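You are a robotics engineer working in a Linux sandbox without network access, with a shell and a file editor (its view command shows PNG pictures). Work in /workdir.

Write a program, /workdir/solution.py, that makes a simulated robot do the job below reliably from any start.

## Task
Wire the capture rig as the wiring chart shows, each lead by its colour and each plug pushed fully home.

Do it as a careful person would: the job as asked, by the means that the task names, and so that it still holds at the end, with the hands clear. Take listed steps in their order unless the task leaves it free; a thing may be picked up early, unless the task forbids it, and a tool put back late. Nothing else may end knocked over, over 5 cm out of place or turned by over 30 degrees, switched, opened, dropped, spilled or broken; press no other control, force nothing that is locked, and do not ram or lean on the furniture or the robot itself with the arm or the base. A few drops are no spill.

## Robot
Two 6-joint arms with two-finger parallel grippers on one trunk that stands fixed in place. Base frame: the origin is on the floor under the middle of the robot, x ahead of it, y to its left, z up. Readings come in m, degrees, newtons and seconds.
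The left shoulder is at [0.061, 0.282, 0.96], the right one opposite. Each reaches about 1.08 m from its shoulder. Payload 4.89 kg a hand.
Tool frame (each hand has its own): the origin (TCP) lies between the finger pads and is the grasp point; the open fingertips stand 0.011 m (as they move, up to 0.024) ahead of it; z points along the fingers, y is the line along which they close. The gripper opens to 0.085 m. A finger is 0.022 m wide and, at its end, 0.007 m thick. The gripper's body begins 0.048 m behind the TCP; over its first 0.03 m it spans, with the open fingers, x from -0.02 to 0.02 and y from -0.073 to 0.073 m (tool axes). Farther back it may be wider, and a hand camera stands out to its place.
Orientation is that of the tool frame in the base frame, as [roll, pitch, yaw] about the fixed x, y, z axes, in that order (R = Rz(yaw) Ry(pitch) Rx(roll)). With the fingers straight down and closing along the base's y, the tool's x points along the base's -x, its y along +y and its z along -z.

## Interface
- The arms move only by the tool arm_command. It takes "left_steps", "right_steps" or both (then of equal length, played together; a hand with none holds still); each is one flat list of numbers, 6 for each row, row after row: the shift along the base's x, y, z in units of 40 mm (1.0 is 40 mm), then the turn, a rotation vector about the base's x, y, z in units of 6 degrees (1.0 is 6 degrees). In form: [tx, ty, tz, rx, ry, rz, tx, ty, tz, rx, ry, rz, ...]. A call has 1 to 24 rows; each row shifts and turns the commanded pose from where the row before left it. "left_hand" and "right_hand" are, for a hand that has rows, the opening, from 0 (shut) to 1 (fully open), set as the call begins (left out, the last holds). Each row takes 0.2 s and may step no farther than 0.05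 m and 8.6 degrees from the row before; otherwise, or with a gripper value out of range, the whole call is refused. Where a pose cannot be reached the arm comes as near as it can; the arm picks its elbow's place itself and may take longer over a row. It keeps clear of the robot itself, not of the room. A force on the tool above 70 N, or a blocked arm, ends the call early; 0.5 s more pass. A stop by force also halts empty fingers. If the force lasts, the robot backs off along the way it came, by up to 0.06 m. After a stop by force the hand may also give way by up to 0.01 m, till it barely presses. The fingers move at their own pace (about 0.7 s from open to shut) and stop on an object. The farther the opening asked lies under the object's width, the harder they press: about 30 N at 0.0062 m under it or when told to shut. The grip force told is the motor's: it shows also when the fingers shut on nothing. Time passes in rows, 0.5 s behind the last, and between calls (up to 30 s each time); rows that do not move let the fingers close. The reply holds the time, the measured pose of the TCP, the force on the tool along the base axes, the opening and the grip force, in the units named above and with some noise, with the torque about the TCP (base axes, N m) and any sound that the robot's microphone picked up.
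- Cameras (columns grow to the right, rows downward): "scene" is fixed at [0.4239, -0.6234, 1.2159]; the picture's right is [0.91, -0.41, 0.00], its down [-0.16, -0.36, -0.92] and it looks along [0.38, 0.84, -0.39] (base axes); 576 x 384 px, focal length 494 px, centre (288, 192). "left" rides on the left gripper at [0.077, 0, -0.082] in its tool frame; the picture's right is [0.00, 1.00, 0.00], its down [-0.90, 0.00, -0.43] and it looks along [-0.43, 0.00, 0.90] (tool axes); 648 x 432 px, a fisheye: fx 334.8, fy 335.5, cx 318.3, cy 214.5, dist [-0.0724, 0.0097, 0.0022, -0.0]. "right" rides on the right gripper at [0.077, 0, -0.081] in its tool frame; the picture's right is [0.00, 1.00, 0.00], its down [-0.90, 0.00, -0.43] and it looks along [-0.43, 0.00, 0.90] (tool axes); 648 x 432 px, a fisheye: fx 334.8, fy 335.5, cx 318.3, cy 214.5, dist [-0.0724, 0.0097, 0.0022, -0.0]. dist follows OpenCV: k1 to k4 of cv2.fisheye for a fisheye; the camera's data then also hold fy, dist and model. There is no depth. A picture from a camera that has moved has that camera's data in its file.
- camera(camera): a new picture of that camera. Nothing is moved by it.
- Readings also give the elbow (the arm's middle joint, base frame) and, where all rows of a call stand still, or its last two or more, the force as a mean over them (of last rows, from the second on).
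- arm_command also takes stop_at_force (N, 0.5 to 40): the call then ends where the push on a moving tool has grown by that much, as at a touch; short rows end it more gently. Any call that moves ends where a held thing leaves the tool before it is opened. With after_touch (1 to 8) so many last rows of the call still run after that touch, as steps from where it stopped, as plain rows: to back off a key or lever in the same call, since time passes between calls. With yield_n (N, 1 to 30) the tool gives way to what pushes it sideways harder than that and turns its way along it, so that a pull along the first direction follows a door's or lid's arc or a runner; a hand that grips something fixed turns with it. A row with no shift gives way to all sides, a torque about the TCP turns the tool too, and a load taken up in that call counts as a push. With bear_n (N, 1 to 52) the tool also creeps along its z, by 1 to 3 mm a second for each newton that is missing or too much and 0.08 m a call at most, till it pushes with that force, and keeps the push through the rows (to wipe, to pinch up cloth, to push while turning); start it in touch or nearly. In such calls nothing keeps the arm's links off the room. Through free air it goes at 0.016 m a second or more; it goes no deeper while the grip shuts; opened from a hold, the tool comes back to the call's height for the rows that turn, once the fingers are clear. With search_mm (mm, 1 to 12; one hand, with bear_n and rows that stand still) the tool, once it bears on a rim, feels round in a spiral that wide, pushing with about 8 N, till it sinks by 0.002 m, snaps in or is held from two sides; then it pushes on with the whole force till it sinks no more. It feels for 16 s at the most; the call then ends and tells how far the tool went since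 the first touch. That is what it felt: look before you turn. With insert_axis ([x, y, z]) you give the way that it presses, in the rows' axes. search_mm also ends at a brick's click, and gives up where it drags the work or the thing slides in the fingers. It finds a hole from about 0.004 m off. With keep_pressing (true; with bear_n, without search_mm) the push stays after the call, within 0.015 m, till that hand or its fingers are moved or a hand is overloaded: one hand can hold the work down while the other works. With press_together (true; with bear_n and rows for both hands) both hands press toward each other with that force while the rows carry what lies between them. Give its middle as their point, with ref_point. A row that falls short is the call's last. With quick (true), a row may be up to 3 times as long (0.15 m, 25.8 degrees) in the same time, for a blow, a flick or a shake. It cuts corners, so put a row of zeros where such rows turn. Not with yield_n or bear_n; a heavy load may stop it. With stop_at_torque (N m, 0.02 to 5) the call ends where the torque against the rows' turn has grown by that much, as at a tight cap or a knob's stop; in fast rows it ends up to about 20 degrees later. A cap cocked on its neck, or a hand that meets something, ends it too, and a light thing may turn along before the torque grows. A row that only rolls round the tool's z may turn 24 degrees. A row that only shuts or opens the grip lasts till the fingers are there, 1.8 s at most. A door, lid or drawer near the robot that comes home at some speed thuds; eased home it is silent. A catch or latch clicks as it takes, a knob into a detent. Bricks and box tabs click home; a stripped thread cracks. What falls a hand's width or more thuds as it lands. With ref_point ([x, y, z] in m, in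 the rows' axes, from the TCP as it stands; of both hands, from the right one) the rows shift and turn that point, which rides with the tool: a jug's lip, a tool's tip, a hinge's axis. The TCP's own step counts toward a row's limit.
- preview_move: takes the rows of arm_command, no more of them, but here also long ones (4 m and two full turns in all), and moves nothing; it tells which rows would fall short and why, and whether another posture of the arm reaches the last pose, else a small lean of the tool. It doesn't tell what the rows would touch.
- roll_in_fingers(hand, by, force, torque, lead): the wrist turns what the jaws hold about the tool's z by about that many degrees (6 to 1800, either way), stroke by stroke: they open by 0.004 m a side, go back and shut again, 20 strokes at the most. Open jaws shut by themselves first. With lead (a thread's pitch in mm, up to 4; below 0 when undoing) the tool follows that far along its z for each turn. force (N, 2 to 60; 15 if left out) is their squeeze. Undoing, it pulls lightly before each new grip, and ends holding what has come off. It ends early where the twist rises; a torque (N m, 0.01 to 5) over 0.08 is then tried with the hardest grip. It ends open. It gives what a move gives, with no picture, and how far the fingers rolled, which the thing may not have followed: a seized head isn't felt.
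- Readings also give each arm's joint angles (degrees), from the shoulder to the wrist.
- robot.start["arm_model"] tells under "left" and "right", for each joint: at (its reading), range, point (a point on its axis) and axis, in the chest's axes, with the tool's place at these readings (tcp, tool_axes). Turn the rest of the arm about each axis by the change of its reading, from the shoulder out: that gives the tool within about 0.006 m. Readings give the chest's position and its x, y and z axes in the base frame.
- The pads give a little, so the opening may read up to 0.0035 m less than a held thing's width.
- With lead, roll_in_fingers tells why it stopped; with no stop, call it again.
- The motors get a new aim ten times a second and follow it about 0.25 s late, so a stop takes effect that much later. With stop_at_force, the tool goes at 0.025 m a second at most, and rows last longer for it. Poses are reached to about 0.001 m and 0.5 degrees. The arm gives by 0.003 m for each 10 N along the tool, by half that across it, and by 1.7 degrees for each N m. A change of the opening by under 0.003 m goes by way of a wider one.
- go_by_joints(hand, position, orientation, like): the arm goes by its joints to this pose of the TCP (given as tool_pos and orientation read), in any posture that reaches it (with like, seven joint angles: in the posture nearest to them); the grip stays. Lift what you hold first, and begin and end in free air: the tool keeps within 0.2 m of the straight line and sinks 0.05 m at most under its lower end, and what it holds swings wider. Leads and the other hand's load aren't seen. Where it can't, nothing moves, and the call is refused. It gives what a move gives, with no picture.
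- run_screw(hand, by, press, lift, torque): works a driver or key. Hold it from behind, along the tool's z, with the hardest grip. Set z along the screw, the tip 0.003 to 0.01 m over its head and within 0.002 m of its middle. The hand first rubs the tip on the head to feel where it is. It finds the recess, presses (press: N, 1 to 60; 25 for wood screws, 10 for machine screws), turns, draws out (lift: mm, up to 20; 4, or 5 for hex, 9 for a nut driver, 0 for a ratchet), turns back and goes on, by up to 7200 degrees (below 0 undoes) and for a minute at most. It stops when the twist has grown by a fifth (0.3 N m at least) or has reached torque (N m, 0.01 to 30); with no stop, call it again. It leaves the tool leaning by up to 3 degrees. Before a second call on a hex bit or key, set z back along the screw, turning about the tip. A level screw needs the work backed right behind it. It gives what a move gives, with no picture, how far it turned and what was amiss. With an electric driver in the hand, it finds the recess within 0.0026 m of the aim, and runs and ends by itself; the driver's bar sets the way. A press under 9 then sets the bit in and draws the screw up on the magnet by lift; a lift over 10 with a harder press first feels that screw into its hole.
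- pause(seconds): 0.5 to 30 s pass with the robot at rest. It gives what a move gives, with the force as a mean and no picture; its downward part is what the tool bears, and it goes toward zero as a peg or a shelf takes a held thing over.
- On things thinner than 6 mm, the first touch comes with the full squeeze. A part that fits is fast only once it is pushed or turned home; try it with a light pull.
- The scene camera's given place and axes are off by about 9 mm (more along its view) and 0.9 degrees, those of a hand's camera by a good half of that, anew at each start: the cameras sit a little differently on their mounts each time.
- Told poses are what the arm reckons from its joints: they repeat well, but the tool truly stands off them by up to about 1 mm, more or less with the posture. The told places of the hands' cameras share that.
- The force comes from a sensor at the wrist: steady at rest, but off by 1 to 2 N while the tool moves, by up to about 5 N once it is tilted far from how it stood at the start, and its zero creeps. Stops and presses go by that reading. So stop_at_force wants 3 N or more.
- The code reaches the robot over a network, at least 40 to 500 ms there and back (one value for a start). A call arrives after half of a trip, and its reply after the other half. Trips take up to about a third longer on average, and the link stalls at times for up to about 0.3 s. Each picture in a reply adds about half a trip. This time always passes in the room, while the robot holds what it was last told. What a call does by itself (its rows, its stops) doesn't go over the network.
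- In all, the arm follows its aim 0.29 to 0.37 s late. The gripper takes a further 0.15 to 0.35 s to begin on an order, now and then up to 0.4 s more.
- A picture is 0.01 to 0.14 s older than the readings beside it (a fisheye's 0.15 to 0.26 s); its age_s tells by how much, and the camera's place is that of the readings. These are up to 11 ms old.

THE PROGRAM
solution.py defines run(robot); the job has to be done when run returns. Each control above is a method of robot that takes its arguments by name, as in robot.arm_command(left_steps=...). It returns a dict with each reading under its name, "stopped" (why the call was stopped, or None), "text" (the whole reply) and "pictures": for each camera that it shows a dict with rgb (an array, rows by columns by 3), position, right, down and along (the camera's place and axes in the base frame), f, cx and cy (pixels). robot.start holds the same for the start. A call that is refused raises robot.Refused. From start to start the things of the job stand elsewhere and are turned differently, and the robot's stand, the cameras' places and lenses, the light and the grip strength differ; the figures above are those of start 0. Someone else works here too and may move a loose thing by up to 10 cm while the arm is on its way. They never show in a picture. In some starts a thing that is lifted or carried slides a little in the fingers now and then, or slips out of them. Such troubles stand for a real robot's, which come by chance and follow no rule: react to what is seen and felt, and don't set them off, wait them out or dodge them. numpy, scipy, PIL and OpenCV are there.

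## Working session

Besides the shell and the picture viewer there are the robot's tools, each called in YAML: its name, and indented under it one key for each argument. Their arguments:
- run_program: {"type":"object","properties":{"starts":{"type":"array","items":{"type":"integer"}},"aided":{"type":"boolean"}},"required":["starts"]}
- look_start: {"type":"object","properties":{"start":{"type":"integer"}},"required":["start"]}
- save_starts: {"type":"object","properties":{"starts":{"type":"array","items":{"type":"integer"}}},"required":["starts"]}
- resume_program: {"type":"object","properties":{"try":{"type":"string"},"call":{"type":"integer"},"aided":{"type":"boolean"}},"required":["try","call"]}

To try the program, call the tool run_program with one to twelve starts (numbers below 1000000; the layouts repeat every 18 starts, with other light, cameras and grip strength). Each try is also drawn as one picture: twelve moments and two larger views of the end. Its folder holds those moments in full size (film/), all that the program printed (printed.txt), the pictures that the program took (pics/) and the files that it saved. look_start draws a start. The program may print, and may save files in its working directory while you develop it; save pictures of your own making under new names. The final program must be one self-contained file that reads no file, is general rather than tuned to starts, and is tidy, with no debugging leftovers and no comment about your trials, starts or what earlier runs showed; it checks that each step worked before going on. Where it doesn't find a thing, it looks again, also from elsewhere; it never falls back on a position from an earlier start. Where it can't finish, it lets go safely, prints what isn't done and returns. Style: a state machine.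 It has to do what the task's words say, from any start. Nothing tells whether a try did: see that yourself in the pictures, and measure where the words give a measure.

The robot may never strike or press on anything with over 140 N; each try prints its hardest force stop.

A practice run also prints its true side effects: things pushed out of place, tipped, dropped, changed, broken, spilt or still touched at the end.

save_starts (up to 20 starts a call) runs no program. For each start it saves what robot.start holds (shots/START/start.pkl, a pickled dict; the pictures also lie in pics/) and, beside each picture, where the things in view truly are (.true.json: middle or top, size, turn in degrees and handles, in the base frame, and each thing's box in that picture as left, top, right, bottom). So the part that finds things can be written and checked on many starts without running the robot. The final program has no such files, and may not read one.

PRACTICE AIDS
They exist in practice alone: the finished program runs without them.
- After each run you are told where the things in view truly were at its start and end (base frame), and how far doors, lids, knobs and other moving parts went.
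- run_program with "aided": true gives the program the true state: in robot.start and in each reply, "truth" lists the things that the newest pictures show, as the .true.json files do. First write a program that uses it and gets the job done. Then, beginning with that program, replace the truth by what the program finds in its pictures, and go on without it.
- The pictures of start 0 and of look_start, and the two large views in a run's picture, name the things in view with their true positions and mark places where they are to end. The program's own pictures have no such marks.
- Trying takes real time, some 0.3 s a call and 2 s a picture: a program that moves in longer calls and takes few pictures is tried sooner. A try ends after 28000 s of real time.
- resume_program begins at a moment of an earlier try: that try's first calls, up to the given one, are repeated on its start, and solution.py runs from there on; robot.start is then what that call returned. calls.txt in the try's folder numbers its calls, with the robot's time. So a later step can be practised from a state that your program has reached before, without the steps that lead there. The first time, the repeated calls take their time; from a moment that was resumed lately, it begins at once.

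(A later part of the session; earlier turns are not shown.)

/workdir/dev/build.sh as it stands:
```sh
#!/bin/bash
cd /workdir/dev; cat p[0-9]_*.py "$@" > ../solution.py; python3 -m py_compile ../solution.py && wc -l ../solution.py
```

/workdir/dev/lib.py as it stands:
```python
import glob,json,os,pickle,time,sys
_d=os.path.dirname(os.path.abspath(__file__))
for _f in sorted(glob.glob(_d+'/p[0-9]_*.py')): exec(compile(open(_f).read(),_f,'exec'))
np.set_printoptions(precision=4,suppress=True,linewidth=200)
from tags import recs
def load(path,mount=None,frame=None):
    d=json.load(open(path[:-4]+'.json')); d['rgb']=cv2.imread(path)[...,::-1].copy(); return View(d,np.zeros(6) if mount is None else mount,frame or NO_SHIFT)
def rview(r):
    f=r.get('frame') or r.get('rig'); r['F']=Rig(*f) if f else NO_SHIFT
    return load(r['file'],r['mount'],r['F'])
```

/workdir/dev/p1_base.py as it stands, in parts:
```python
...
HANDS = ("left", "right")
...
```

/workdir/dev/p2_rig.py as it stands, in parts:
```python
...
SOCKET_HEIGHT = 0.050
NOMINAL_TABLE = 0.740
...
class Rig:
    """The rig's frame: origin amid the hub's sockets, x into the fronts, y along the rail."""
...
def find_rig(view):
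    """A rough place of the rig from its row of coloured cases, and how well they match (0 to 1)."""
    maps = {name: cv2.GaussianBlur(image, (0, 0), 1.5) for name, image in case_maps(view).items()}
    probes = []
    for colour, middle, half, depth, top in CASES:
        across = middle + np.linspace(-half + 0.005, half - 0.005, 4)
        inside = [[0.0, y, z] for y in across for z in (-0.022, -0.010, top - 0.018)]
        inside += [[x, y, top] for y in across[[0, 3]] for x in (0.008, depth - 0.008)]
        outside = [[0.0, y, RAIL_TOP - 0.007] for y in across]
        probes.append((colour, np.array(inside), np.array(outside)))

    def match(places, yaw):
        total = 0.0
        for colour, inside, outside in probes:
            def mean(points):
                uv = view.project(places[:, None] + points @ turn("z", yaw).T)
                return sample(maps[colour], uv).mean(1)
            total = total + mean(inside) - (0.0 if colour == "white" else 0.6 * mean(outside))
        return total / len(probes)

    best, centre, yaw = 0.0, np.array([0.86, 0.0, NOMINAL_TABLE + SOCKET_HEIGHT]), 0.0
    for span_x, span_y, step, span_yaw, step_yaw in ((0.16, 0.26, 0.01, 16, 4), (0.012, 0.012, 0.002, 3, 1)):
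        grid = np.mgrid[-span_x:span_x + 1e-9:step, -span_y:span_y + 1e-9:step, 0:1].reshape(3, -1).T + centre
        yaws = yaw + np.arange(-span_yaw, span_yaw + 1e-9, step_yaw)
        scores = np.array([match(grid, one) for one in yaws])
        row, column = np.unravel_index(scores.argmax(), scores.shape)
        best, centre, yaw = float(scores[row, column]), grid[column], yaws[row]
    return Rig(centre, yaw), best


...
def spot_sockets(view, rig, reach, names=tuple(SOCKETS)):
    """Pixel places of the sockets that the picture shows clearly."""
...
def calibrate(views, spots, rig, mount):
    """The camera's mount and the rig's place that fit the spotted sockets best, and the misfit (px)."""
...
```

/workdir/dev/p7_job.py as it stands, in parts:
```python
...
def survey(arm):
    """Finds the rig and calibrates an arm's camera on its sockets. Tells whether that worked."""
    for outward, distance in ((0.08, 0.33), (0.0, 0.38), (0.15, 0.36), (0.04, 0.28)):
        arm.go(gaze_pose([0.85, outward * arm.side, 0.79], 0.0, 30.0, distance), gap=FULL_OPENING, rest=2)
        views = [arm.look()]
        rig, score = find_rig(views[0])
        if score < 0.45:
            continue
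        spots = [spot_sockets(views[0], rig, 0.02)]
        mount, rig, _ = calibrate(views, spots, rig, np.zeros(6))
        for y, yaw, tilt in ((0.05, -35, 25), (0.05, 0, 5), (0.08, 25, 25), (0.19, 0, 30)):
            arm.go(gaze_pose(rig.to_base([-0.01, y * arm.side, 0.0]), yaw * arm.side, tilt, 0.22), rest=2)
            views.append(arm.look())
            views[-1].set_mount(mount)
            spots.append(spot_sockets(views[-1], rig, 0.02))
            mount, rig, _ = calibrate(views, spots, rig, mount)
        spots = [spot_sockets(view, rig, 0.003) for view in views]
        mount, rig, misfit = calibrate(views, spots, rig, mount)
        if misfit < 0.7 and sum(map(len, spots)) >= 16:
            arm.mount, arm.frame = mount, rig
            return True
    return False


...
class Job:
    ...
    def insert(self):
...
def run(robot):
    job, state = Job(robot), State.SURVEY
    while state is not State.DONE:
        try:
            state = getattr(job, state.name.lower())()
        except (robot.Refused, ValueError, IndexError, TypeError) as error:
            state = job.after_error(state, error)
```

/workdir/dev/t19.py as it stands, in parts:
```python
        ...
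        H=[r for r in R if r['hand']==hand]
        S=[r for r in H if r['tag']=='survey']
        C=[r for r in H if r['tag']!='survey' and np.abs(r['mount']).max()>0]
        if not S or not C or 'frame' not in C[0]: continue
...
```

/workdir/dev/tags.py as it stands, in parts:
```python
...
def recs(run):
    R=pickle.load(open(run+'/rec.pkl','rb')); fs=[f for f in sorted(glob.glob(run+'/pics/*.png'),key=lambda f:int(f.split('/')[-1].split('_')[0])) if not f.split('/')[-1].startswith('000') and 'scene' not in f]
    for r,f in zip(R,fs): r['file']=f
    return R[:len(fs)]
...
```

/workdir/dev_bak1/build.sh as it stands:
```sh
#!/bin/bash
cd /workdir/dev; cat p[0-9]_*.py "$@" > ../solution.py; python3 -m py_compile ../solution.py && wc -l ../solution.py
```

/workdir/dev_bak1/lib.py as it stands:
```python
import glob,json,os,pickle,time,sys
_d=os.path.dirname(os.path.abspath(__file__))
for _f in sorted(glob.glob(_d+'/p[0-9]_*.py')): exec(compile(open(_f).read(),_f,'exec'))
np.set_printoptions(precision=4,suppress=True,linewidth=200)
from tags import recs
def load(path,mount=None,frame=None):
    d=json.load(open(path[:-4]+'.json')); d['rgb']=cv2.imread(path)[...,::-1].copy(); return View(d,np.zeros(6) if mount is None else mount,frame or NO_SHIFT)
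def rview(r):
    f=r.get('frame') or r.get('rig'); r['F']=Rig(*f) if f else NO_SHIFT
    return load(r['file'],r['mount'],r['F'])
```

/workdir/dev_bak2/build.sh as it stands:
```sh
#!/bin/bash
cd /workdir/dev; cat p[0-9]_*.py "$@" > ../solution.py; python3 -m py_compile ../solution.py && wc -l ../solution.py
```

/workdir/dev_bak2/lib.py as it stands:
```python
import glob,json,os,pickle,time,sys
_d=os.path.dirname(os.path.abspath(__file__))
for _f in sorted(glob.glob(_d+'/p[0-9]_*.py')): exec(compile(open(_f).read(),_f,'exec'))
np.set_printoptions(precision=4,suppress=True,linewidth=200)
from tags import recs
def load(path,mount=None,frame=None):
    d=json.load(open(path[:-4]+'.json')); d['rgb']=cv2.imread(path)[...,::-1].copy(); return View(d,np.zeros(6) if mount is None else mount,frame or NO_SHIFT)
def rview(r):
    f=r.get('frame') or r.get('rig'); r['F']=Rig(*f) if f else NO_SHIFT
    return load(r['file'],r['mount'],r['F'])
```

```bash
cd /workdir && sed -i "s/r\['tag'\]=='survey'/r['tag'].startswith('survey')/; s/r\['tag'\]!='survey'/not r['tag'].startswith('survey')/" dev/t19.py && python3 dev/t19.py 2>&1 | tail -130
```

```text
008_start3 left 5 0.92 [-1. -1.] [3. 1.] [  5. -11.  -1.] 0.0 7 0.2
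008_start3 right 5 0.96 [1. 1.] [3. 0.] [13. -3. -1.] 0.2 7 0.19
009_start0 left 5 0.91 [ 1. -0.] [0. 0.] [-4.  1.  0.] 0.9 7 0.22
009_start0 right 5 0.96 [2. 0.] [4. 1.] [ 4. 10.  0.] -0.0 6 0.2
010_start0 left 5 0.91 [ 1. -0.] [0. 0.] [-4.  1. -1.] 0.8 7 0.2
010_start0 right 5 0.96 [2. 1.] [4. 1.] [ 4. 11.  0.] -0.1 6 0.21
011_start19 left 5 0.95 [ 2. -0.] [4. 1.] [-5. -6. -2.] 0.9 6 0.22
011_start19 right 5 0.97 [2. 1.] [3. 1.] [-11.  -4.   0.] 0.0 6 0.2
011_start22 left 5 0.7 [-6. -3.] [8. 1.] [-2.  3.  0.] 0.0 3 0.24
011_start22 right 5 0.95 [3. 0.] [3. 0.] [-8. -3.  1.] 0.0 6 0.21
011_start26 left 5 0.96 [-2. -1.] [4. 0.] [17.  0. -1.] 0.0 6 0.25
011_start26 right 5 0.96 [ 2. -1.] [3. 1.] [ 4. -1.  0.] 0.1 7 0.21
012_start31 left 5 0.87 [ 1. -1.] [1. 1.] [ 8. -1.  0.] 0.9 6 0.21
012_start31 right 5 0.72 [ 8. -2.] [6. 1.] [-2. -5.  2.] -0.0 4 0.2
012_start38 left 5 0.96 [-0.  1.] [6. 1.] [ 11. -13.  -1.] 0.7 6 0.22
012_start38 right 5 0.83 [ 1. -3.] [0. 1.] [-1.  1.  0.] -0.1 7 0.19
012_start40 left 5 0.93 [-2.  1.] [3. 0.] [12. -2.  1.] 0.0 7 0.2
012_start40 right 5 0.97 [ 1. -0.] [5. 1.] [-7.  9. -0.] -0.0 4 0.21
012_start41 left 5 0.8 [-9. -1.] [4. 1.] [ 1. 14.  0.] 1.1 6 0.22
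012_start41 right 5 0.93 [-0. -1.] [2. 1.] [-3.  1.  1.] -0.9 7 0.22
012_start42 left 5 0.96 [-2.  1.] [4. 1.] [ 3. -2. -1.] 0.1 6 0.2
012_start42 right 5 0.94 [ 2. -1.] [1. 1.] [-8.  0. -1.] 0.0 7 0.19
012_start46 left 5 0.92 [-2. -1.] [1. 0.] [-4.  5.  0.] -1.0 7 0.21
012_start46 right 5 0.87 [ 3. -2.] [0. 1.] [ -9. -13.   1.] 0.0 6 0.2
012_start47 left 5 0.88 [-2. -1.] [0. 1.] [-2.  1. -1.] -1.1 7 0.21
012_start47 right 5 0.9 [ 1. -1.] [0. 0.] [ 2. -2.  2.] 0.1 8 0.21
012_start48 left 5 0.87 [-3. -2.] [0. 0.] [-1.  1. -0.] -0.9 7 0.22
012_start48 right 5 0.92 [ 3. -0.] [1. 1.] [  1. -11.   0.] -0.0 8 0.22
012_start50 left 5 0.96 [-2.  1.] [2. 0.] [13.  4. -2.] 0.0 7 0.22
012_start50 right 5 0.86 [ 2. -2.] [1. 0.] [ 5. -5.  1.] 0.3 7 0.19
012_start51 left 5 0.8 [-0. -3.] [2. 0.] [ 5.  4. -0.] 0.0 7 0.21
012_start51 right 5 0.88 [ 1. -1.] [1. 1.] [-5. -2.  2.] -0.2 7 0.21
012_start52 left 5 0.96 [-2.  0.] [3. 1.] [10.  3. -2.] -0.2 6 0.22
012_start52 right 5 0.88 [ 1. -2.] [0. 1.] [-5. -4.  0.] -1.0 6 0.22
012_start53 left 5 0.82 [-0. -2.] [3. 1.] [2. 2. 1.] -1.1 7 0.22
012_start53 right 5 0.94 [1. 1.] [1. 0.] [2. 1. 1.] -0.1 7 0.21
013_start18 left 5 0.94 [-1. -1.] [2. 0.] [ 1.  2. -1.] 0.1 7 0.22
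013_start18 right 5 0.95 [2. 0.] [4. 0.] [ 7. -0.  1.] -1.1 6 0.22
013_start21 left 5 0.85 [-0. -2.] [0. 0.] [ 3.  8. -0.] 0.8 7 0.23
013_start21 right 5 0.96 [1. 1.] [3. 1.] [-2.  0.  0.] 1.0 7 0.23
013_start25 left 5 0.92 [ 1. -2.] [2. 0.] [11. -5.  0.] -0.1 7 0.18
013_start25 right 5 0.69 [18. -2.] [8. 1.] [-10. -27.   1.] 0.0 3 0.17
013_start27 left 5 0.91 [ 2. -0.] [1. 1.] [-0.  1. -0.] 1.1 7 0.22
013_start27 right 5 0.89 [ 0. -2.] [0. 0.] [ 2. -1.  1.] -0.1 8 0.18
013_start44 left 5 0.76 [ 1. -2.] [3. 0.] [-9.  5.  0.] -0.1 7 0.2
013_start44 right 5 0.83 [ 1. -2.] [2. 0.] [-4. -5.  1.] 0.1 8 0.22
013_start49 left 5 0.95 [-5.  1.] [7. 0.] [ 8. -8. -0.] 0.0 3 0.19
013_start49 right 5 0.87 [-0. -1.] [1. 1.] [ 1. -3.  0.] -1.0 7 0.19
013_start58 left 5 0.87 [-2. -1.] [2. 0.] [-1. 12. -2.] -1.1 7 0.2
013_start58 right 5 0.82 [ 1. -3.] [1. 0.] [-2. -6.  1.] 0.0 7 0.22
013_start64 left 5 0.96 [-1.  1.] [3. 0.] [ 7.  2. -0.] -0.0 7 0.22
013_start64 right 5 0.85 [ 1. -2.] [0. 1.] [ 7. -1.  1.] 0.0 6 0.2
013_start67 left 5 0.85 [-1. -2.] [1. 0.] [ 2. -1. -1.] -0.0 6 0.18
013_start67 right 5 0.87 [ 2. -1.] [1. 1.] [-1.  1.  0.] 0.9 7 0.24
013_start69 left 5 0.83 [ 2. -2.] [1. 1.] [ 3. -5.  0.] 0.9 6 0.22
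013_start69 right 5 0.95 [ 3. -0.] [3. 1.] [  8. -10.  -0.] -0.1 6 0.22
013_start71 left 5 0.95 [-2.  0.] [1. 0.] [ 5.  3. -0.] -0.1 8 0.22
013_start71 right 5 0.96 [6. 0.] [4. 1.] [-2. -7. -1.] 1.2 5 0.22
013_start76 left 5 0.89 [ 1. -2.] [0. 0.] [-7. -2. -1.] -0.2 7 0.21
013_start76 right 5 0.94 [2. 0.] [1. 1.] [ 2. -1.  2.] -0.1 7 0.19
015_start72 left 5 0.92 [-0. -1.] [0. 0.] [-3. -3. -0.] -0.1 8 0.29
015_start72 right 5 0.81 [11. -2.] [3. 1.] [ -4. -13.   0.] -0.0 6 0.25
015_start73 left 5 0.91 [-1. -2.] [1. 1.] [-1. -1. -1.] 0.1 8 0.23
015_start73 right 5 0.96 [-0.  0.] [5. 0.] [ 5. -5.  0.] -1.0 6 0.24
015_start74 left 5 0.77 [-10.  -1.] [5. 0.] [-6. 13. -0.] -0.1 4 0.19
015_start74 right 5 0.78 [10. -2.] [4. 0.] [  6. -11.   1.] -0.0 6 0.39
015_start77 left 5 0.92 [ 0. -2.] [2. 1.] [-2. -6.  0.] 0.1 7 0.26
015_start77 right 5 0.82 [ 0. -3.] [2. 0.] [-5. -2.  0.] -0.1 7 0.23
015_start78 left 5 0.92 [0. 0.] [1. 1.] [-0. -1. -0.] 0.1 8 0.24
015_start78 right 5 0.95 [ 4. -0.] [1. 1.] [-1. -7.  0.] 0.9 6 0.23
015_start80 left 5 0.92 [-5. -1.] [2. 0.] [-0.  1. -0.] -0.9 6 0.17
015_start80 right 5 0.96 [3. 0.] [3. 0.] [ 6. -5.  0.] -0.1 7 0.21
015_start82 left 5 0.88 [ 1. -2.] [0. 1.] [11. -8. -1.] -0.1 7 0.22
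015_start82 right 5 0.87 [ 3. -1.] [1. 1.] [-1. -5.  0.] 1.0 6 0.19
015_start83 left 5 0.95 [-5.  1.] [10.  1.] [26. -1. -1.] 0.9 3 0.21
015_start83 right 5 0.95 [-0. -0.] [3. 1.] [ 2. -1.  1.] -1.1 7 0.19
015_start85 left 5 0.86 [-1. -2.] [1. 0.] [-1.  0. -2.] -0.2 6 0.24
015_start85 right 5 0.66 [-2. -3.] [9. 0.] [-5.  2.  0.] 0.9 3 0.22
015_start87 left 5 0.95 [-0.  1.] [2. 1.] [ 3. -3. -0.] 1.0 7 0.23
015_start87 right 5 0.76 [10. -1.] [5. 0.] [ -5. -15.  -0.] 1.0 5 0.23
015_start89 left 5 0.96 [-5. -0.] [6. 0.] [2. 2. 0.] -0.0 4 0.2
015_start89 right 5 0.76 [10. -2.] [5. 1.] [  1. -16.   1.] -0.0 4 0.21
015_start94 left 5 0.92 [ 0. -2.] [2. 0.] [-2. -5.  1.] -0.1 7 0.2
015_start94 right 5 0.9 [ 2. -2.] [0. 0.] [-1. -5.  0.] 1.0 7 0.21
017_start1012 left 5 0.92 [-0. -2.] [1. 0.] [ 1.  4. -2.] -0.1 8 0.21
017_start1012 right 5 0.79 [10. -1.] [4. 0.] [-0. -9.  0.] -0.0 6 0.23
017_start1016 left 5 0.9 [-1. -1.] [1. 0.] [ 1.  1. -1.] 0.1 7 0.23
017_start1016 right 5 0.92 [0. 0.] [1. 1.] [-9. -3.  1.] -0.1 8 0.25
017_start1018 left 5 0.95 [1. 0.] [4. 1.] [ 3. -4. -1.] -0.1 6 0.18
017_start1018 right 5 0.69 [17. -2.] [8. 1.] [ -8. -23.   1.] 0.0 0 0.22
017_start1021 left 5 0.88 [ 1. -1.] [1. 2.] [-7. -5. -2.] 0.8 6 0.31
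017_start1021 right 5 0.77 [ 6. -2.] [4. 0.] [-4. -9.  0.] -0.9 6 0.22
017_start1023 left 5 0.9 [-2. -1.] [0. 1.] [ 6.  3. -0.] -0.1 7 0.21
017_start1023 right 5 0.94 [ 3. -1.] [1. 0.] [ 5. -6. -0.] 0.9 6 0.22
017_start1025 left 5 0.94 [-2.  1.] [4. 1.] [ 5.  1. -1.] -0.0 6 0.19
017_start1025 right 5 0.94 [ 1. -1.] [2. 0.] [ 6.  1. -0.] -0.2 7 0.2
017_start500007 left 5 0.93 [-2. -0.] [2. 0.] [ 6. -6.  1.] -0.0 7 0.22
017_start500007 right 5 0.9 [ 2. -2.] [0. 0.] [ 5. -6. -0.] 0.1 8 0.19
017_start500011 left 5 0.96 [1. 0.] [5. 1.] [ 3. -7. -0.] 0.9 6 0.22
017_start500011 right 5 0.95 [ 2. -2.] [2. 0.] [5. 0. 0.] -0.1 7 0.2
017_start500013 left 5 0.8 [ 1. -3.] [1. 1.] [-1. -6. -1.] 0.9 6 0.21
017_start500013 right 5 0.93 [ 2. -1.] [1. 0.] [-1. -3. -0.] 0.9 8 0.19
017_start500016 left 5 0.84 [ 1. -3.] [1. 0.] [ 3.  3. -1.] -0.0 7 0.19
017_start500016 right 5 0.92 [2. 0.] [1. 1.] [-3. -3. -1.] 0.1 8 0.21
017_start500018 left 5 0.76 [-11.  -1.] [5. 0.] [-12.  17.   0.] 0.0 5 0.21
017_start500018 right 5 0.96 [ 3. -1.] [3. 0.] [7. 1. 0.] -0.0 6 0.24
017_start500020 left 5 0.92 [-0. -1.] [1. 1.] [ 6.  3. -1.] -0.0 7 0.26
017_start500020 right 5 0.85 [ 2. -3.] [1. 1.] [6. 1. 1.] -0.1 6 0.19
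```

```bash
cd /workdir && cp -r dev dev_bak3 && python3 - <<'E'
p='dev/p2_rig.py'; s=open(p).read()
old=s[s.index("    best, centre, yaw = 0.0, np.array([0.86"):s.index("    return Rig(centre, yaw), best")]
new='''    best, centre, yaw = 0.0, np.array([0.86, 0.0, NOMINAL_TABLE + SOCKET_HEIGHT]), 0.0
    for span, step, span_yaw, step_yaw in (((0.16, 0.26, 0.0), 0.01, 16, 4), ((0.036, 0.028, 0.02), 0.004, 4, 2),
                                           ((0.006, 0.006, 0.004), 0.002, 2, 1)):
        grid = np.mgrid[[slice(-side, side + 1e-9, step) for side in span]].reshape(3, -1).T + centre
        yaws = yaw + np.arange(-span_yaw, span_yaw + 1e-9, step_yaw)
        scores = np.array([match(grid, one) for one in yaws])
        row, column = np.unravel_index(scores.argmax(), scores.shape)
        best, centre, yaw = float(scores[row, column]), grid[column], yaws[row]
'''
s=s.replace(old,new); open(p,'w').write(s)
E
python3 dev/t19.py 2>&1 | awk '{print}' | cut -c1-110 | tail -130
```

```text
008_start3 left 5 0.94 [-5. -0.] [6. 1.] [ 9. -9. -5.] 0.0 5 0.37
008_start3 right 5 0.96 [1. 1.] [3. 0.] [13. -3. -1.] 0.2 7 0.35
009_start0 left 5 0.96 [1. 2.] [4. 0.] [ 2.  1. -6.] 0.9 7 0.39
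009_start0 right 5 0.96 [2. 0.] [4. 1.] [ 4. 10.  0.] -0.0 6 0.38
010_start0 left 5 0.96 [1. 2.] [3. 0.] [ 2.  1. -7.] 0.8 7 0.34
010_start0 right 5 0.96 [2. 1.] [4. 1.] [ 4. 11.  0.] -0.1 6 0.37
011_start19 left 5 0.95 [-1.  0.] [7. 1.] [-1. -4. -6.] 0.9 5 0.3
011_start19 right 5 0.97 [2. 1.] [3. 1.] [-11.  -4.   0.] 0.0 6 0.33
011_start22 left 5 0.95 [-2.  1.] [5. 1.] [ 18.  -7. -20.] 0.0 4 0.33
011_start22 right 5 0.96 [4. 1.] [4. 0.] [-6. -3. -1.] 0.0 5 0.34
011_start26 left 5 0.96 [-3. -0.] [5. 0.] [19.  0. -3.] 0.0 5 0.33
011_start26 right 5 0.96 [ 2. -0.] [4. 1.] [ 6. -1. -2.] 0.1 5 0.34
012_start31 left 5 0.94 [-6.  1.] [7. 1.] [ 20.  -1. -10.] 0.9 4 0.34
012_start31 right 5 0.96 [-1.  1.] [5. 1.] [ 18.   3. -14.] -0.0 5 0.37
012_start38 left 5 0.96 [1. 0.] [4. 1.] [  9. -13.   1.] 0.7 6 0.32
012_start38 right 5 0.96 [2. 1.] [4. 1.] [  7.   3. -10.] 0.9 5 0.34
012_start40 left 5 0.94 [-3.  1.] [4. 0.] [14. -2. -1.] 0.0 6 0.32
012_start40 right 5 0.97 [ 0. -0.] [4. 1.] [-9.  9.  2.] -0.0 6 0.29
012_start41 left 5 0.96 [-0. -0.] [4. 1.] [ 13.   2. -10.] 1.1 6 0.34
012_start41 right 5 0.96 [-1.  1.] [3. 1.] [-1.  3. -3.] -0.9 6 0.38
012_start42 left 5 0.96 [-2.  1.] [4. 1.] [ 3. -2. -1.] 0.1 6 0.34
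012_start42 right 5 0.96 [ 1. -1.] [4. 1.] [-4.  2. -5.] 0.0 5 0.39
012_start46 left 5 0.95 [-2.  1.] [4. 0.] [ 2.  5. -6.] -1.0 5 0.25
012_start46 right 5 0.96 [5. 0.] [4. 1.] [ -1. -11.  -7.] 0.0 4 0.32
012_start47 left 5 0.95 [-4.  0.] [6. 1.] [ 6. -1. -9.] -1.1 4 0.33
012_start47 right 5 0.97 [-0.  1.] [4. 0.] [ 8. -0. -4.] 0.1 7 0.32
012_start48 left 5 0.94 [-5. -0.] [5. 0.] [ 7. -1. -8.] -0.9 5 0.35
012_start48 right 5 0.96 [2. 1.] [4. 1.] [ 7. -9. -6.] -0.0 6 0.34
012_start50 left 5 0.96 [-2.  1.] [4. 0.] [15.  4. -4.] 0.0 7 0.34
012_start50 right 5 0.96 [2. 1.] [3. 0.] [11. -3. -7.] 0.3 6 0.32
012_start51 left 5 0.95 [-4.  0.] [4. 0.] [ 15.   4. -10.] 0.0 5 0.32
012_start51 right 5 0.96 [2. 1.] [5. 1.] [ 3. -2. -6.] 0.8 5 0.32
012_start52 left 5 0.96 [-2.  0.] [3. 1.] [10.  3. -2.] -0.2 6 0.33
012_start52 right 5 0.96 [3. 1.] [3. 1.] [ 3. -2. -8.] 0.0 5 0.33
012_start53 left 5 0.95 [-6.  0.] [5. 1.] [ 14.   4. -11.] -1.1 5 0.27
012_start53 right 5 0.96 [1. 1.] [4. 1.] [ 6.  3. -3.] -0.1 7 0.31
013_start18 left 5 0.96 [-1.  1.] [4. 0.] [ 5.  2. -5.] 0.1 6 0.33
013_start18 right 5 0.95 [2. 0.] [4. 0.] [ 7. -0.  1.] -1.1 6 0.32
013_start21 left 5 0.95 [-3.  1.] [4. 0.] [ 9.  8. -8.] 0.8 6 0.33
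013_start21 right 5 0.96 [1. 1.] [3. 1.] [-2.  0.  0.] 1.0 7 0.32
013_start25 left 5 0.95 [1. 1.] [3. 0.] [13. -5. -4.] -0.1 7 0.33
013_start25 right 5 0.95 [ 7. -0.] [5. 1.] [ 12.  -3. -19.] 1.0 5 0.34
013_start27 left 5 0.96 [-1.  1.] [5. 1.] [ 6.  1. -6.] 1.1 6 0.27
013_start27 right 5 0.96 [-1.  1.] [3. 0.] [ 6.  1. -5.] -0.1 7 0.33
013_start44 left 5 0.92 [-6. -0.] [7. 0.] [  5.   5. -14.] -0.1 3 0.3
013_start44 right 5 0.96 [1. 1.] [4. 0.] [ 4. -3. -9.] 0.1 7 0.34
013_start49 left 5 0.95 [-5.  1.] [7. 0.] [ 8. -8. -0.] 0.0 3 0.36
013_start49 right 5 0.95 [-1.  1.] [4. 1.] [11. -3. -8.] -0.0 6 0.34
013_start58 left 5 0.94 [-6.  1.] [4. 0.] [  7.  14. -10.] -1.1 6 0.36
013_start58 right 5 0.96 [2. 1.] [4. 0.] [ 6. -4. -9.] 0.0 6 0.38
013_start64 left 5 0.96 [-1.  2.] [4. 0.] [ 9.  2. -2.] -0.0 6 0.36
013_start64 right 5 0.96 [5. 0.] [5. 1.] [19.  1. -9.] 1.0 4 0.39
013_start67 left 5 0.96 [-5.  1.] [5. 0.] [ 12.  -3. -11.] -0.0 5 0.35
013_start67 right 5 0.96 [0. 0.] [5. 1.] [ 9.  3. -8.] 0.9 6 0.34
013_start69 left 5 0.95 [-3.  1.] [6. 1.] [ 15.  -5. -10.] 0.9 6 0.28
013_start69 right 5 0.96 [1. 1.] [4. 1.] [10. -8. -2.] -0.1 5 0.34
013_start71 left 5 0.96 [-2.  1.] [3. 0.] [ 7.  3. -2.] -0.1 7 0.35
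013_start71 right 5 0.96 [6. 0.] [4. 1.] [-2. -7. -1.] 1.2 5 0.37
013_start76 left 5 0.96 [-2.  1.] [3. 0.] [-3.  0. -7.] -0.2 7 0.39
013_start76 right 5 0.96 [2. 1.] [4. 1.] [ 6.  1. -2.] -0.1 6 0.36
015_start72 left 5 0.96 [-1.  1.] [4. 0.] [ 3. -3. -6.] -0.1 6 0.34
015_start72 right 5 0.96 [3. 0.] [3. 1.] [  8.   1. -10.] -0.0 5 0.35
015_start73 left 5 0.94 [-3.  0.] [8. 2.] [ 7. -1. -9.] 1.1 4 0.28
015_start73 right 5 0.96 [-0.  0.] [5. 0.] [ 5. -5.  0.] -1.0 6 0.37
015_start74 left 5 0.96 [-2.  1.] [4. 0.] [  8.   1. -14.] -0.1 6 0.38
015_start74 right 5 0.96 [3. 0.] [4. 0.] [ 18.   1. -11.] -0.0 6 0.33
015_start77 left 5 0.96 [-1.  1.] [5. 1.] [ 2. -6. -6.] 0.1 5 0.38
015_start77 right 5 0.96 [2. 1.] [4. 0.] [  3.  -0. -10.] -0.1 6 0.33
015_start78 left 5 0.94 [-1.  1.] [4. 1.] [ 4. -1. -4.] 0.1 6 0.37
015_start78 right 5 0.96 [4. 1.] [4. 1.] [ 3. -5. -4.] 0.9 5 0.35
015_start80 left 5 0.94 [-6.  0.] [6. 0.] [ 6. -1. -6.] -0.9 5 0.34
015_start80 right 5 0.96 [1. 1.] [4. 0.] [ 8. -3. -2.] -0.1 7 0.36
015_start82 left 5 0.96 [-2.  1.] [4. 1.] [19. -6. -9.] -0.1 6 0.34
015_start82 right 5 0.95 [7. 0.] [3. 1.] [ 9. -5. -8.] 2.0 4 0.38
015_start83 left 5 0.96 [-1.  1.] [5. 1.] [18. -1.  5.] 0.9 6 0.36
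015_start83 right 5 0.96 [0. 0.] [5. 1.] [ 6. -1. -3.] -1.1 6 0.33
015_start85 left 5 0.96 [-3.  0.] [4. 0.] [  7.  -2. -10.] -0.2 5 0.32
015_start85 right 5 0.95 [1. 1.] [5. 0.] [ 21.  -2. -22.] 0.9 6 0.36
015_start87 left 5 0.95 [-3.  1.] [6. 1.] [ 9. -3. -4.] 1.0 5 0.36
015_start87 right 5 0.96 [3. 0.] [5. 0.] [ 13.  -5. -14.] 1.0 5 0.35
015_start89 left 5 0.96 [-2.  1.] [3. 0.] [-2.  0.  2.] -0.0 6 0.38
015_start89 right 5 0.97 [2. 1.] [4. 1.] [ 15.  -2. -13.] -0.0 6 0.35
015_start94 left 5 0.96 [-0.  0.] [3. 0.] [-0. -5. -3.] -0.1 7 0.35
015_start94 right 5 0.97 [ 3. -1.] [4. 0.] [ 5. -3. -6.] 1.0 5 0.34
017_start1012 left 5 0.96 [-2. -0.] [5. 0.] [ 7.  4. -8.] -0.1 5 0.32
017_start1012 right 5 0.97 [0. 1.] [3. 0.] [ 12.   5. -12.] -0.0 6 0.36
017_start1016 left 5 0.94 [-4.  0.] [5. 0.] [ 7.  1. -7.] 0.1 5 0.33
017_start1016 right 5 0.96 [1. 1.] [3. 1.] [-5. -3. -3.] -0.1 7 0.34
017_start1018 left 5 0.95 [1. 0.] [4. 1.] [ 3. -4. -1.] -0.1 6 0.34
017_start1018 right 5 0.95 [5. 1.] [4. 1.] [ 18.   1. -19.] 1.0 4 0.34
017_start1021 left 5 0.93 [-5.  1.] [5. 0.] [  3.  -5. -10.] -0.2 4 0.35
017_start1021 right 5 0.96 [-3.  1.] [3. 0.] [ 10.  -1. -12.] -0.9 7 0.34
017_start1023 left 5 0.95 [-5.  0.] [5. 1.] [14.  3. -6.] -0.1 5 0.29
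017_start1023 right 5 0.96 [2. 1.] [4. 0.] [ 9. -4. -4.] 0.9 5 0.37
017_start1025 left 5 0.94 [-2.  1.] [4. 1.] [ 5.  1. -1.] -0.0 6 0.37
017_start1025 right 5 0.96 [ 3. -0.] [5. 0.] [10.  1. -4.] -0.2 4 0.37
017_start500007 left 5 0.95 [-3.  1.] [5. 0.] [10. -8. -3.] -0.0 5 0.37
017_start500007 right 5 0.96 [2. 1.] [3. 0.] [ 9. -6. -6.] 0.1 7 0.36
017_start500011 left 5 0.96 [1. 0.] [5. 1.] [ 3. -7. -0.] 0.9 6 0.34
017_start500011 right 5 0.97 [ 2. -1.] [5. 0.] [ 9.  2. -4.] -0.1 4 0.39
017_start500013 left 5 0.94 [-1.  1.] [5. 1.] [  7.  -8. -11.] 0.9 6 0.32
017_start500013 right 5 0.96 [3. 0.] [3. 0.] [ 3. -3. -4.] 0.9 7 0.31
017_start500016 left 5 0.94 [-2.  0.] [5. 0.] [ 9.  3. -9.] -0.0 5 0.33
017_start500016 right 5 0.94 [1. 1.] [4. 1.] [ 1. -1. -5.] 0.1 6 0.36
017_start500018 left 5 0.95 [-2.  1.] [3. 0.] [ -0.   5. -12.] 0.0 6 0.35
017_start500018 right 5 0.97 [ 2. -0.] [4. 0.] [ 9.  3. -2.] -0.0 5 0.32
017_start500020 left 5 0.96 [-1.  1.] [4. 1.] [12.  3. -7.] -0.0 6 0.37
017_start500020 right 5 0.96 [2. 0.] [4. 1.] [14.  5. -7.] -0.1 5 0.34
```

```bash
cd /workdir && python3 - <<'E'
p='dev/p7_job.py'; s=open(p).read()
s=s.replace("""        if score < 0.45:
            continue
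        spots = [spot_sockets(views[0], rig, 0.02)]
""","""        spots = [spot_sockets(views[0], rig, 0.02)]
        if score < 0.45 or len(spots[0]) < 2:
            continue
""")
open(p,'w').write(s)
E
cat > dev/t20.py <<'E'
import sys; sys.path.insert(0,'/workdir/dev')
from lib import *
from multiprocessing import Pool
def one(run):
    out=[]
    R=recs(run)
    for hand in HANDS:
        H=[r for r in R if r['hand']==hand]
        S=[r for r in H if r['tag'].startswith('survey')]
        C=[r for r in H if not r['tag'].startswith('survey') and np.abs(r['mount']).max()>0]
        if not S or not C or 'frame' not in C[0]: continue
        true=Rig(*C[0]['frame'])
        views=[load(S[0]['file'])]; rig,score=find_rig(views[0]); spots=[spot_sockets(views[0],rig,0.02)]; n=[len(spots[0])]
        mount,rig,_=calibrate(views,spots,rig,np.zeros(6))
        for r in S[1:5]:
            views.append(load(r['file'],mount)); spots.append(spot_sockets(views[-1],rig,0.02)); n.append(len(spots[-1])); mount,rig,_=calibrate(views,spots,rig,mount)
        spots=[spot_sockets(v,rig,0.003) for v in views]; mount,rig,mis=calibrate(views,spots,rig,mount)
        out.append(f"{run[5:]} {hand} {n} {sum(map(len,spots))} {mis:.2f} {((rig.origin-true.origin)*1000).round(1)} {rig.yaw-true.yaw:.2f} {((mount-C[0]['mount'])*1000).round(1)}")
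    return out
with Pool(4) as p:
    for o in p.map(one,[r for r in sorted(glob.glob('runs/01[2357]_*')) if os.path.exists(r+'/rec.pkl')]):
        for l in o: print(l)
E
python3 dev/t20.py 2>&1 | cut -c1-110 | awk '{print}' | sed 's/_start/ /; s/  */ /g'
```

```text
012 31 left [4, 7, 7, 7, 6] 33 0.20 [ 0. -0. 0.] 0.00 [-0. -0. -0. -0. 0. -0.]
012 31 right [5, 7, 8, 7, 7] 37 0.29 [-0. 0. 0.] 0.00 [-0. 0. -0. 0. 0.1 -0. ]
012 38 left [6, 5, 7, 6, 6] 33 0.18 [-0. 0. 0.] -0.00 [ 0. 0. -0. 0. 0. 0.]
012 38 right [5, 6, 8, 7, 6] 34 0.13 [ 0. -0. 0.] -0.00 [-0. 0. -0. 0. -0. 0.]
012 40 left [6, 7, 7, 6, 6] 33 0.14 [-0. -0. -0.] 0.00 [-0. -0. 0. 0. 0. 0.]
012 40 right [6, 6, 8, 6, 6] 33 0.18 [-0. 0. -0.] 0.00 [-0. -0. -0. -0. 0. -0.]
012 41 left [6, 6, 7, 7, 6] 33 0.13 [ 0. -0. -0.] 0.00 [-0. -0. -0. -0. 0. -0.]
012 41 right [6, 6, 8, 7, 6] 34 0.13 [0. 0. 0.] -0.00 [0. 0. 0. 0. 0. 0.]
012 42 left [6, 6, 7, 6, 6] 33 0.16 [0. 0. 0.] 0.00 [0. 0. 0. 0. 0. 0.]
012 42 right [5, 6, 8, 6, 6] 33 0.17 [-0. 0. -0.] 0.00 [ 0. -0. 0. -0.1 0. -0. ]
012 46 left [5, 6, 7, 6, 6] 32 0.18 [-0. 0. 0.] 0.00 [-0. 0. -0. -0. 0. -0.]
012 46 right [4, 4, 6, 6, 6] 29 0.17 [0. 0. 0.] 0.00 [-0. -0. -0. -0. 0. -0.]
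012 47 left [4, 6, 7, 6, 6] 32 0.15 [-0. -0. -0.] -0.00 [-0. -0. -0. -0. 0. 0.]
012 47 right [7, 6, 8, 7, 7] 36 0.21 [0. 0. 0.] -0.00 [ 0. 0. -0. -0. -0. 0.]
012 48 left [5, 6, 7, 6, 6] 32 0.18 [-0. -0. -0.] 0.00 [-0. 0. 0. 0. 0. 0.]
012 48 right [6, 4, 7, 7, 7] 35 0.15 [-0. -0. -0.] 0.00 [-0. 0. 0. 0.1 0. -0. ]
012 50 left [7, 7, 7, 7, 6] 35 0.11 [-0. 0. 0.] 0.00 [-0. 0. -0. 0. 0. -0.]
012 50 right [6, 5, 7, 7, 7] 33 0.23 [-0. -0. -0.] 0.00 [-0. -0. 0. -0. 0. -0.]
012 51 left [5, 6, 7, 7, 6] 33 0.16 [ 0. -0. 0.] 0.00 [ 0. 0. 0. 0. -0. -0.]
012 51 right [5, 6, 8, 7, 6] 34 0.13 [ 0. -0. 0.] 0.00 [ 0. 0. -0. 0. -0.1 -0. ]
012 52 left [6, 7, 7, 7, 6] 35 0.17 [0. 0. 0.] 0.00 [0. 0. 0. 0. 0. 0.]
012 52 right [5, 6, 8, 7, 6] 33 0.16 [0. 0. 0.] -0.00 [-0. 0. -0. 0. 0. 0.]
012 53 left [5, 7, 7, 7, 6] 34 0.15 [-0. 0. -0.] 0.00 [-0. -0. -0. 0. 0. -0.]
012 53 right [7, 6, 7, 7, 6] 33 0.18 [0. 0. 0.] 0.00 [-0. 0. 0. 0. 0. 0.]
013 18 left [6, 6, 7, 6, 6] 32 0.15 [ 0. -0. 0.] 0.00 [-0. 0. -0. -0. 0. -0.]
013 18 right [6, 7, 8, 7, 6] 34 0.15 [0. 0. 0.] 0.00 [0. 0. 0. 0. 0. 0.]
013 21 left [6, 6, 7, 7, 6] 33 0.17 [0. 0. 0.] -0.00 [ 0. 0. 0. 0. -0. -0.]
013 21 right [7, 7, 8, 6, 6] 34 0.16 [0. 0. 0.] 0.00 [0. 0. 0. 0. 0. 0.]
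013 25 left [7, 6, 7, 7, 6] 34 0.12 [-0. -0. -0.] -0.00 [-0. -0. 0. 0. -0. 0.]
013 25 right [5, 5, 8, 7, 7] 34 0.13 [-0. 0. -0.] 0.00 [ 0. -0. 0. -0. 0. -0.]
013 27 left [6, 6, 7, 6, 6] 32 0.27 [ 0. -0. -0.] 0.00 [ 0. 0. 0. 0. -0. -0.]
013 27 right [7, 6, 8, 7, 7] 36 0.18 [-0. 0. -0.] -0.00 [ 0. -0. 0. 0. 0. 0.]
013 44 left [3, 4, 7, 7, 6] 32 0.13 [-0. -0. -0.] -0.00 [ 0. -0. 0. -0. -0. 0.]
013 44 right [7, 5, 8, 7, 7] 35 0.22 [-0. -0. -0.] 0.00 [-0. 0. 0. 0. 0.1 -0.1]
013 49 left [3, 6, 7, 6, 6] 31 0.13 [0. 0. 0.] 0.00 [0. 0. 0. 0. 0. 0.]
013 49 right [6, 7, 8, 7, 7] 37 0.20 [-0. -0. -0.] 0.00 [-0. -0. 0. 0. 0. -0.]
013 58 left [6, 6, 7, 7, 6] 34 0.22 [-0. -0. -0.] -0.00 [ 0. -0. 0. 0. -0.1 0. ]
013 58 right [6, 6, 8, 7, 7] 35 0.20 [ 0. -0. 0.] 0.00 [-0. 0. -0. 0. -0. -0.]
013 64 left [6, 7, 7, 6, 6] 33 0.15 [-0. -0. -0.] 0.00 [-0. 0. -0. 0. -0. -0.]
013 64 right [4, 7, 8, 7, 7] 35 0.13 [ 0. -0. 0.] -0.00 [-0. 0. -0. 0.1 -0. 0. ]
013 67 left [5, 6, 8, 6, 6] 32 0.09 [ 0. -0. -0.] -0.00 [-0. -0. -0. -0. -0. 0.]
013 67 right [6, 6, 6, 6, 6] 31 0.18 [-0. 0. -0.] 0.00 [ 0. -0. 0. 0. -0. -0.]
013 69 left [6, 6, 7, 6, 6] 32 0.14 [ 0. -0. 0.] 0.00 [ 0. 0. -0. 0. -0. -0.]
013 69 right [5, 7, 8, 7, 7] 36 0.20 [-0. -0. 0.] 0.00 [-0. 0. -0. 0. 0. -0.]
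013 71 left [7, 7, 7, 7, 6] 35 0.17 [0. 0. 0.] -0.00 [-0. 0. -0. 0. 0. 0.]
013 71 right [5, 6, 7, 7, 6] 33 0.28 [0. 0. 0.] 0.00 [0. 0. 0. 0. 0. 0.]
013 76 left [7, 6, 7, 6, 6] 32 0.12 [-0. 0. -0.] -0.00 [-0. -0. 0. 0. 0. 0.]
013 76 right [6, 6, 8, 7, 6] 34 0.12 [ 0. -0. 0.] -0.00 [ 0. 0. -0. 0. -0. 0.]
015 72 left [6, 6, 7, 6, 6] 33 0.28 [-0. -0. -0.] -0.00 [ 0. -0. 0. -0. -0. -0.]
015 72 right [5, 6, 8, 7, 7] 34 0.19 [-0. 0. -0.] 0.00 [-0. -0. 0. 0. 0. -0.]
015 73 left [4, 6, 8, 6, 6] 34 0.11 [-0. 0. 0.] -0.01 [ 0. 0. -0. 0. -0. 0.1]
015 73 right [6, 4, 8, 7, 7] 36 0.15 [0. 0. 0.] 0.00 [0. 0. 0. 0. 0. 0.]
015 74 left [6, 6, 7, 7, 6] 34 0.15 [0. 0. 0.] 0.00 [ 0. 0. -0. -0. -0. -0.]
015 74 right [6, 6, 8, 7, 7] 36 0.12 [-0. 0. -0.] -0.00 [-0. -0. 0. 0. 0. 0.]
015 77 left [5, 6, 7, 6, 6] 32 0.20 [-0. 0. -0.] -0.00 [-0. -0. -0. 0. 0. -0.]
015 77 right [6, 5, 8, 7, 7] 34 0.20 [-0. 0. -0.] 0.00 [-0. -0. 0. -0. 0. 0.]
015 78 left [6, 6, 7, 6, 6] 33 0.16 [0. 0. 0.] 0.00 [ 0. -0. 0. -0. 0. -0.]
015 78 right [5, 6, 8, 7, 6] 34 0.12 [-0. -0. 0.] 0.00 [ 0. 0. -0. 0. -0. -0.]
015 80 left [5, 6, 7, 6, 6] 32 0.13 [-0. -0. -0.] -0.00 [-0. -0. 0. -0. -0. 0.]
015 80 right [7, 7, 8, 7, 7] 37 0.14 [ 0. 0. -0.] 0.00 [ 0. -0. -0. -0. 0. -0.]
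015 82 left [6, 3, 7, 7, 6] 33 0.14 [-0. -0. -0.] -0.00 [-0. -0. 0. -0. 0. 0.]
015 82 right [4, 6, 8, 7, 7] 34 0.13 [-0. -0. 0.] -0.00 [-0. 0. -0. 0. 0. 0.]
015 83 left [6, 7, 7, 6, 6] 33 0.15 [ 0. 0. -0.] -0.00 [ 0. -0. 0. 0. 0. 0.]
015 83 right [6, 6, 8, 7, 6] 35 0.14 [-0. -0. -0.] 0.00 [-0. 0. 0. 0. 0. -0.]
015 85 left [5, 5, 7, 6, 6] 30 0.12 [ 0. -0. -0.] 0.00 [-0. 0. -0. 0. 0. 0.]
015 85 right [6, 4, 8, 7, 7] 36 0.16 [-0. -0. 0.] -0.00 [-0. 0. 0. 0. 0. 0.]
015 87 left [5, 6, 7, 6, 6] 32 0.11 [0. 0. 0.] 0.00 [-0. 0. -0. 0. 0. -0.]
015 87 right [5, 6, 8, 7, 7] 35 0.16 [-0. -0. -0.] 0.00 [-0. -0. 0. 0. 0. -0.]
015 89 left [6, 6, 7, 6, 6] 32 0.15 [-0. -0. 0.] 0.00 [-0. 0. -0. 0. 0. -0.]
015 89 right [6, 6, 7, 7, 7] 34 0.15 [0. 0. 0.] -0.00 [ 0. 0. -0. 0. -0. 0.]
015 94 left [7, 6, 7, 6, 6] 32 0.11 [-0. 0. -0.] -0.00 [-0. 0. 0. 0. 0. 0.]
015 94 right [5, 5, 8, 7, 6] 33 0.11 [-0. 0. -0.] -0.00 [ 0. -0. 0. -0. 0. -0.]
017 1012 left [5, 6, 8, 7, 6] 35 0.14 [-0. -0. -0.] -0.00 [ 0. -0. 0. 0. -0.1 0. ]
017 1012 right [6, 7, 8, 7, 7] 36 0.14 [ 0. 0. -0.] -0.00 [ 0. -0. -0. -0. -0. 0.]
017 1016 left [5, 6, 7, 6, 6] 32 0.16 [-0. -0. -0.] -0.00 [-0. -0. -0. -0. 0. 0.]
017 1016 right [7, 5, 8, 7, 6] 34 0.13 [-0. -0. -0.] 0.00 [-0. 0. 0. 0. 0. -0.]
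017 1018 left [6, 6, 7, 6, 6] 32 0.15 [0. 0. 0.] 0.00 [0. 0. 0. 0. 0. 0.]
017 1018 right [4, 5, 8, 7, 7] 33 0.16 [-0. 0. -0.] 0.00 [ 0. 0. -0. 0. -0. -0.]
017 1021 left [4, 6, 7, 6, 6] 31 0.17 [0. 0. 0.] -0.00 [ 0. 0. -0. 0. 0. 0.]
017 1021 right [7, 6, 8, 7, 7] 36 0.20 [-0. -0. 0.] -0.00 [ 0. 0. -0. 0. -0. 0.]
017 1023 left [5, 7, 7, 7, 6] 34 0.10 [-0. -0. -0.] -0.00 [-0. -0. 0. -0. -0. 0.]
017 1023 right [5, 6, 8, 7, 7] 35 0.22 [-0. -0. -0.] -0.00 [ 0. -0. 0. -0. -0. 0.]
017 1025 left [6, 7, 7, 6, 6] 34 0.14 [0. 0. 0.] 0.00 [0. 0. 0. 0. 0. 0.]
017 1025 right [4, 7, 7, 7, 6] 34 0.13 [ 0. -0. -0.] 0.00 [-0. -0. 0. -0. 0. -0.]
017 500007 left [5, 6, 7, 6, 6] 33 0.13 [-0. -0. 0.] -0.00 [-0. 0. -0. -0. -0. -0.]
017 500007 right [7, 7, 8, 7, 7] 37 0.12 [-0. -0. -0.] -0.00 [-0. -0. 0. -0. 0. 0.]
017 500011 left [6, 6, 7, 6, 6] 33 0.13 [0. 0. 0.] 0.00 [0. 0. 0. 0. 0. 0.]
017 500011 right [4, 6, 8, 7, 6] 34 0.14 [-0. -0. -0.] 0.00 [ 0. -0. 0. -0. -0.1 -0. ]
017 500013 left [6, 5, 7, 6, 6] 32 0.13 [ 0. -0. 0.] 0.00 [-0. 0. -0. -0. 0. 0.]
017 500013 right [7, 6, 8, 7, 6] 35 0.18 [ 0. -0. 0.] -0.00 [-0. -0. -0. -0. 0. 0.]
017 500016 left [5, 6, 7, 7, 6] 33 0.21 [-0. 0. 0.] 0.00 [-0. 0. -0. 0. 0.1 -0. ]
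017 500016 right [6, 6, 8, 7, 6] 35 0.17 [-0. -0. 0.] 0.00 [-0. -0. 0. -0. 0. -0.]
017 500018 left [6, 5, 7, 7, 6] 32 0.14 [-0. 0. -0.] -0.00 [ 0. 0. 0. 0. -0. 0.]
017 500018 right [5, 6, 7, 7, 6] 33 0.13 [ 0. -0. -0.] 0.00 [ 0. -0. 0. -0.1 -0. -0. ]
017 500020 left [6, 7, 7, 7, 6] 34 0.11 [0. 0. 0.] -0.00 [ 0. 0. -0. 0. -0. -0.]
017 500020 right [5, 5, 8, 7, 7] 34 0.15 [ 0. -0. 0.] -0.00 [-0. 0. -0. -0. 0. 0.]
```

```bash
cd /workdir && dev/build.sh && awk 'length>120 {print FILENAME":"FNR": "length}' dev/p[0-9]_*.py; python3 -m pyflakes solution.py 2>&1 | head; python3 - <<'E'
import ast,re,collections
src=open('/workdir/solution.py').read(); t=ast.parse(src)
names=set()
for n in ast.walk(t):
    if isinstance(n,(ast.FunctionDef,ast.ClassDef)): names.add(n.name)
    if isinstance(n,ast.Name) and isinstance(n.ctx,ast.Store): names.add(n.id)
    if isinstance(n,ast.arg): names.add(n.arg)
    if isinstance(n,ast.Attribute) and isinstance(n.ctx,ast.Store): names.add(n.attr)
    if isinstance(n,ast.alias): names.add(n.asname or n.name)
words=collections.Counter(re.findall(r'[A-Za-z_]\w*',src))
print([n for n in names if words[n]<2])
for f in ast.walk(t):
    if isinstance(f,ast.FunctionDef):
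        st={n.id for n in ast.walk(f) if isinstance(n,ast.Name) and isinstance(n.ctx,ast.Store)}|{a.arg for a in f.args.args}
        ld={n.id for n in ast.walk(f) if isinstance(n,ast.Name) and isinstance(n.ctx,ast.Load)}
        u=st-ld-{'_','self','cls'}
        if u: print(f.name,u)
        if not ast.get_docstring(f) and f.end_lineno-f.lineno>8: print('  no doc',f.name,f.end_lineno-f.lineno)
E
```

```text
1440 ../solution.py
dev/p4_plugs.py:156: 128
dev/p4_plugs.py:157: 126
dev/p4_plugs.py:159: 123
dev/p7_job.py:100: 126
dev/p7_job.py:376: 121
python3.13: No module named pyflakes
['choose', 'plan_plug', 'finish', 'carry', 'recover', 'drag', 'inspect', 'take_cable', 'put_back', 'find', 'check', 'plan_cable', 'run', 'take_plug']
  no doc __init__ 10
  no doc __init__ 10
  no doc find 16
  no doc plan_cable 26
  no doc take_cable 14
  no doc lay 17
  no doc plan_plug 18
  no doc take_plug 18
  no doc carry 12
  no doc insert 27
  no doc put_back 9
```

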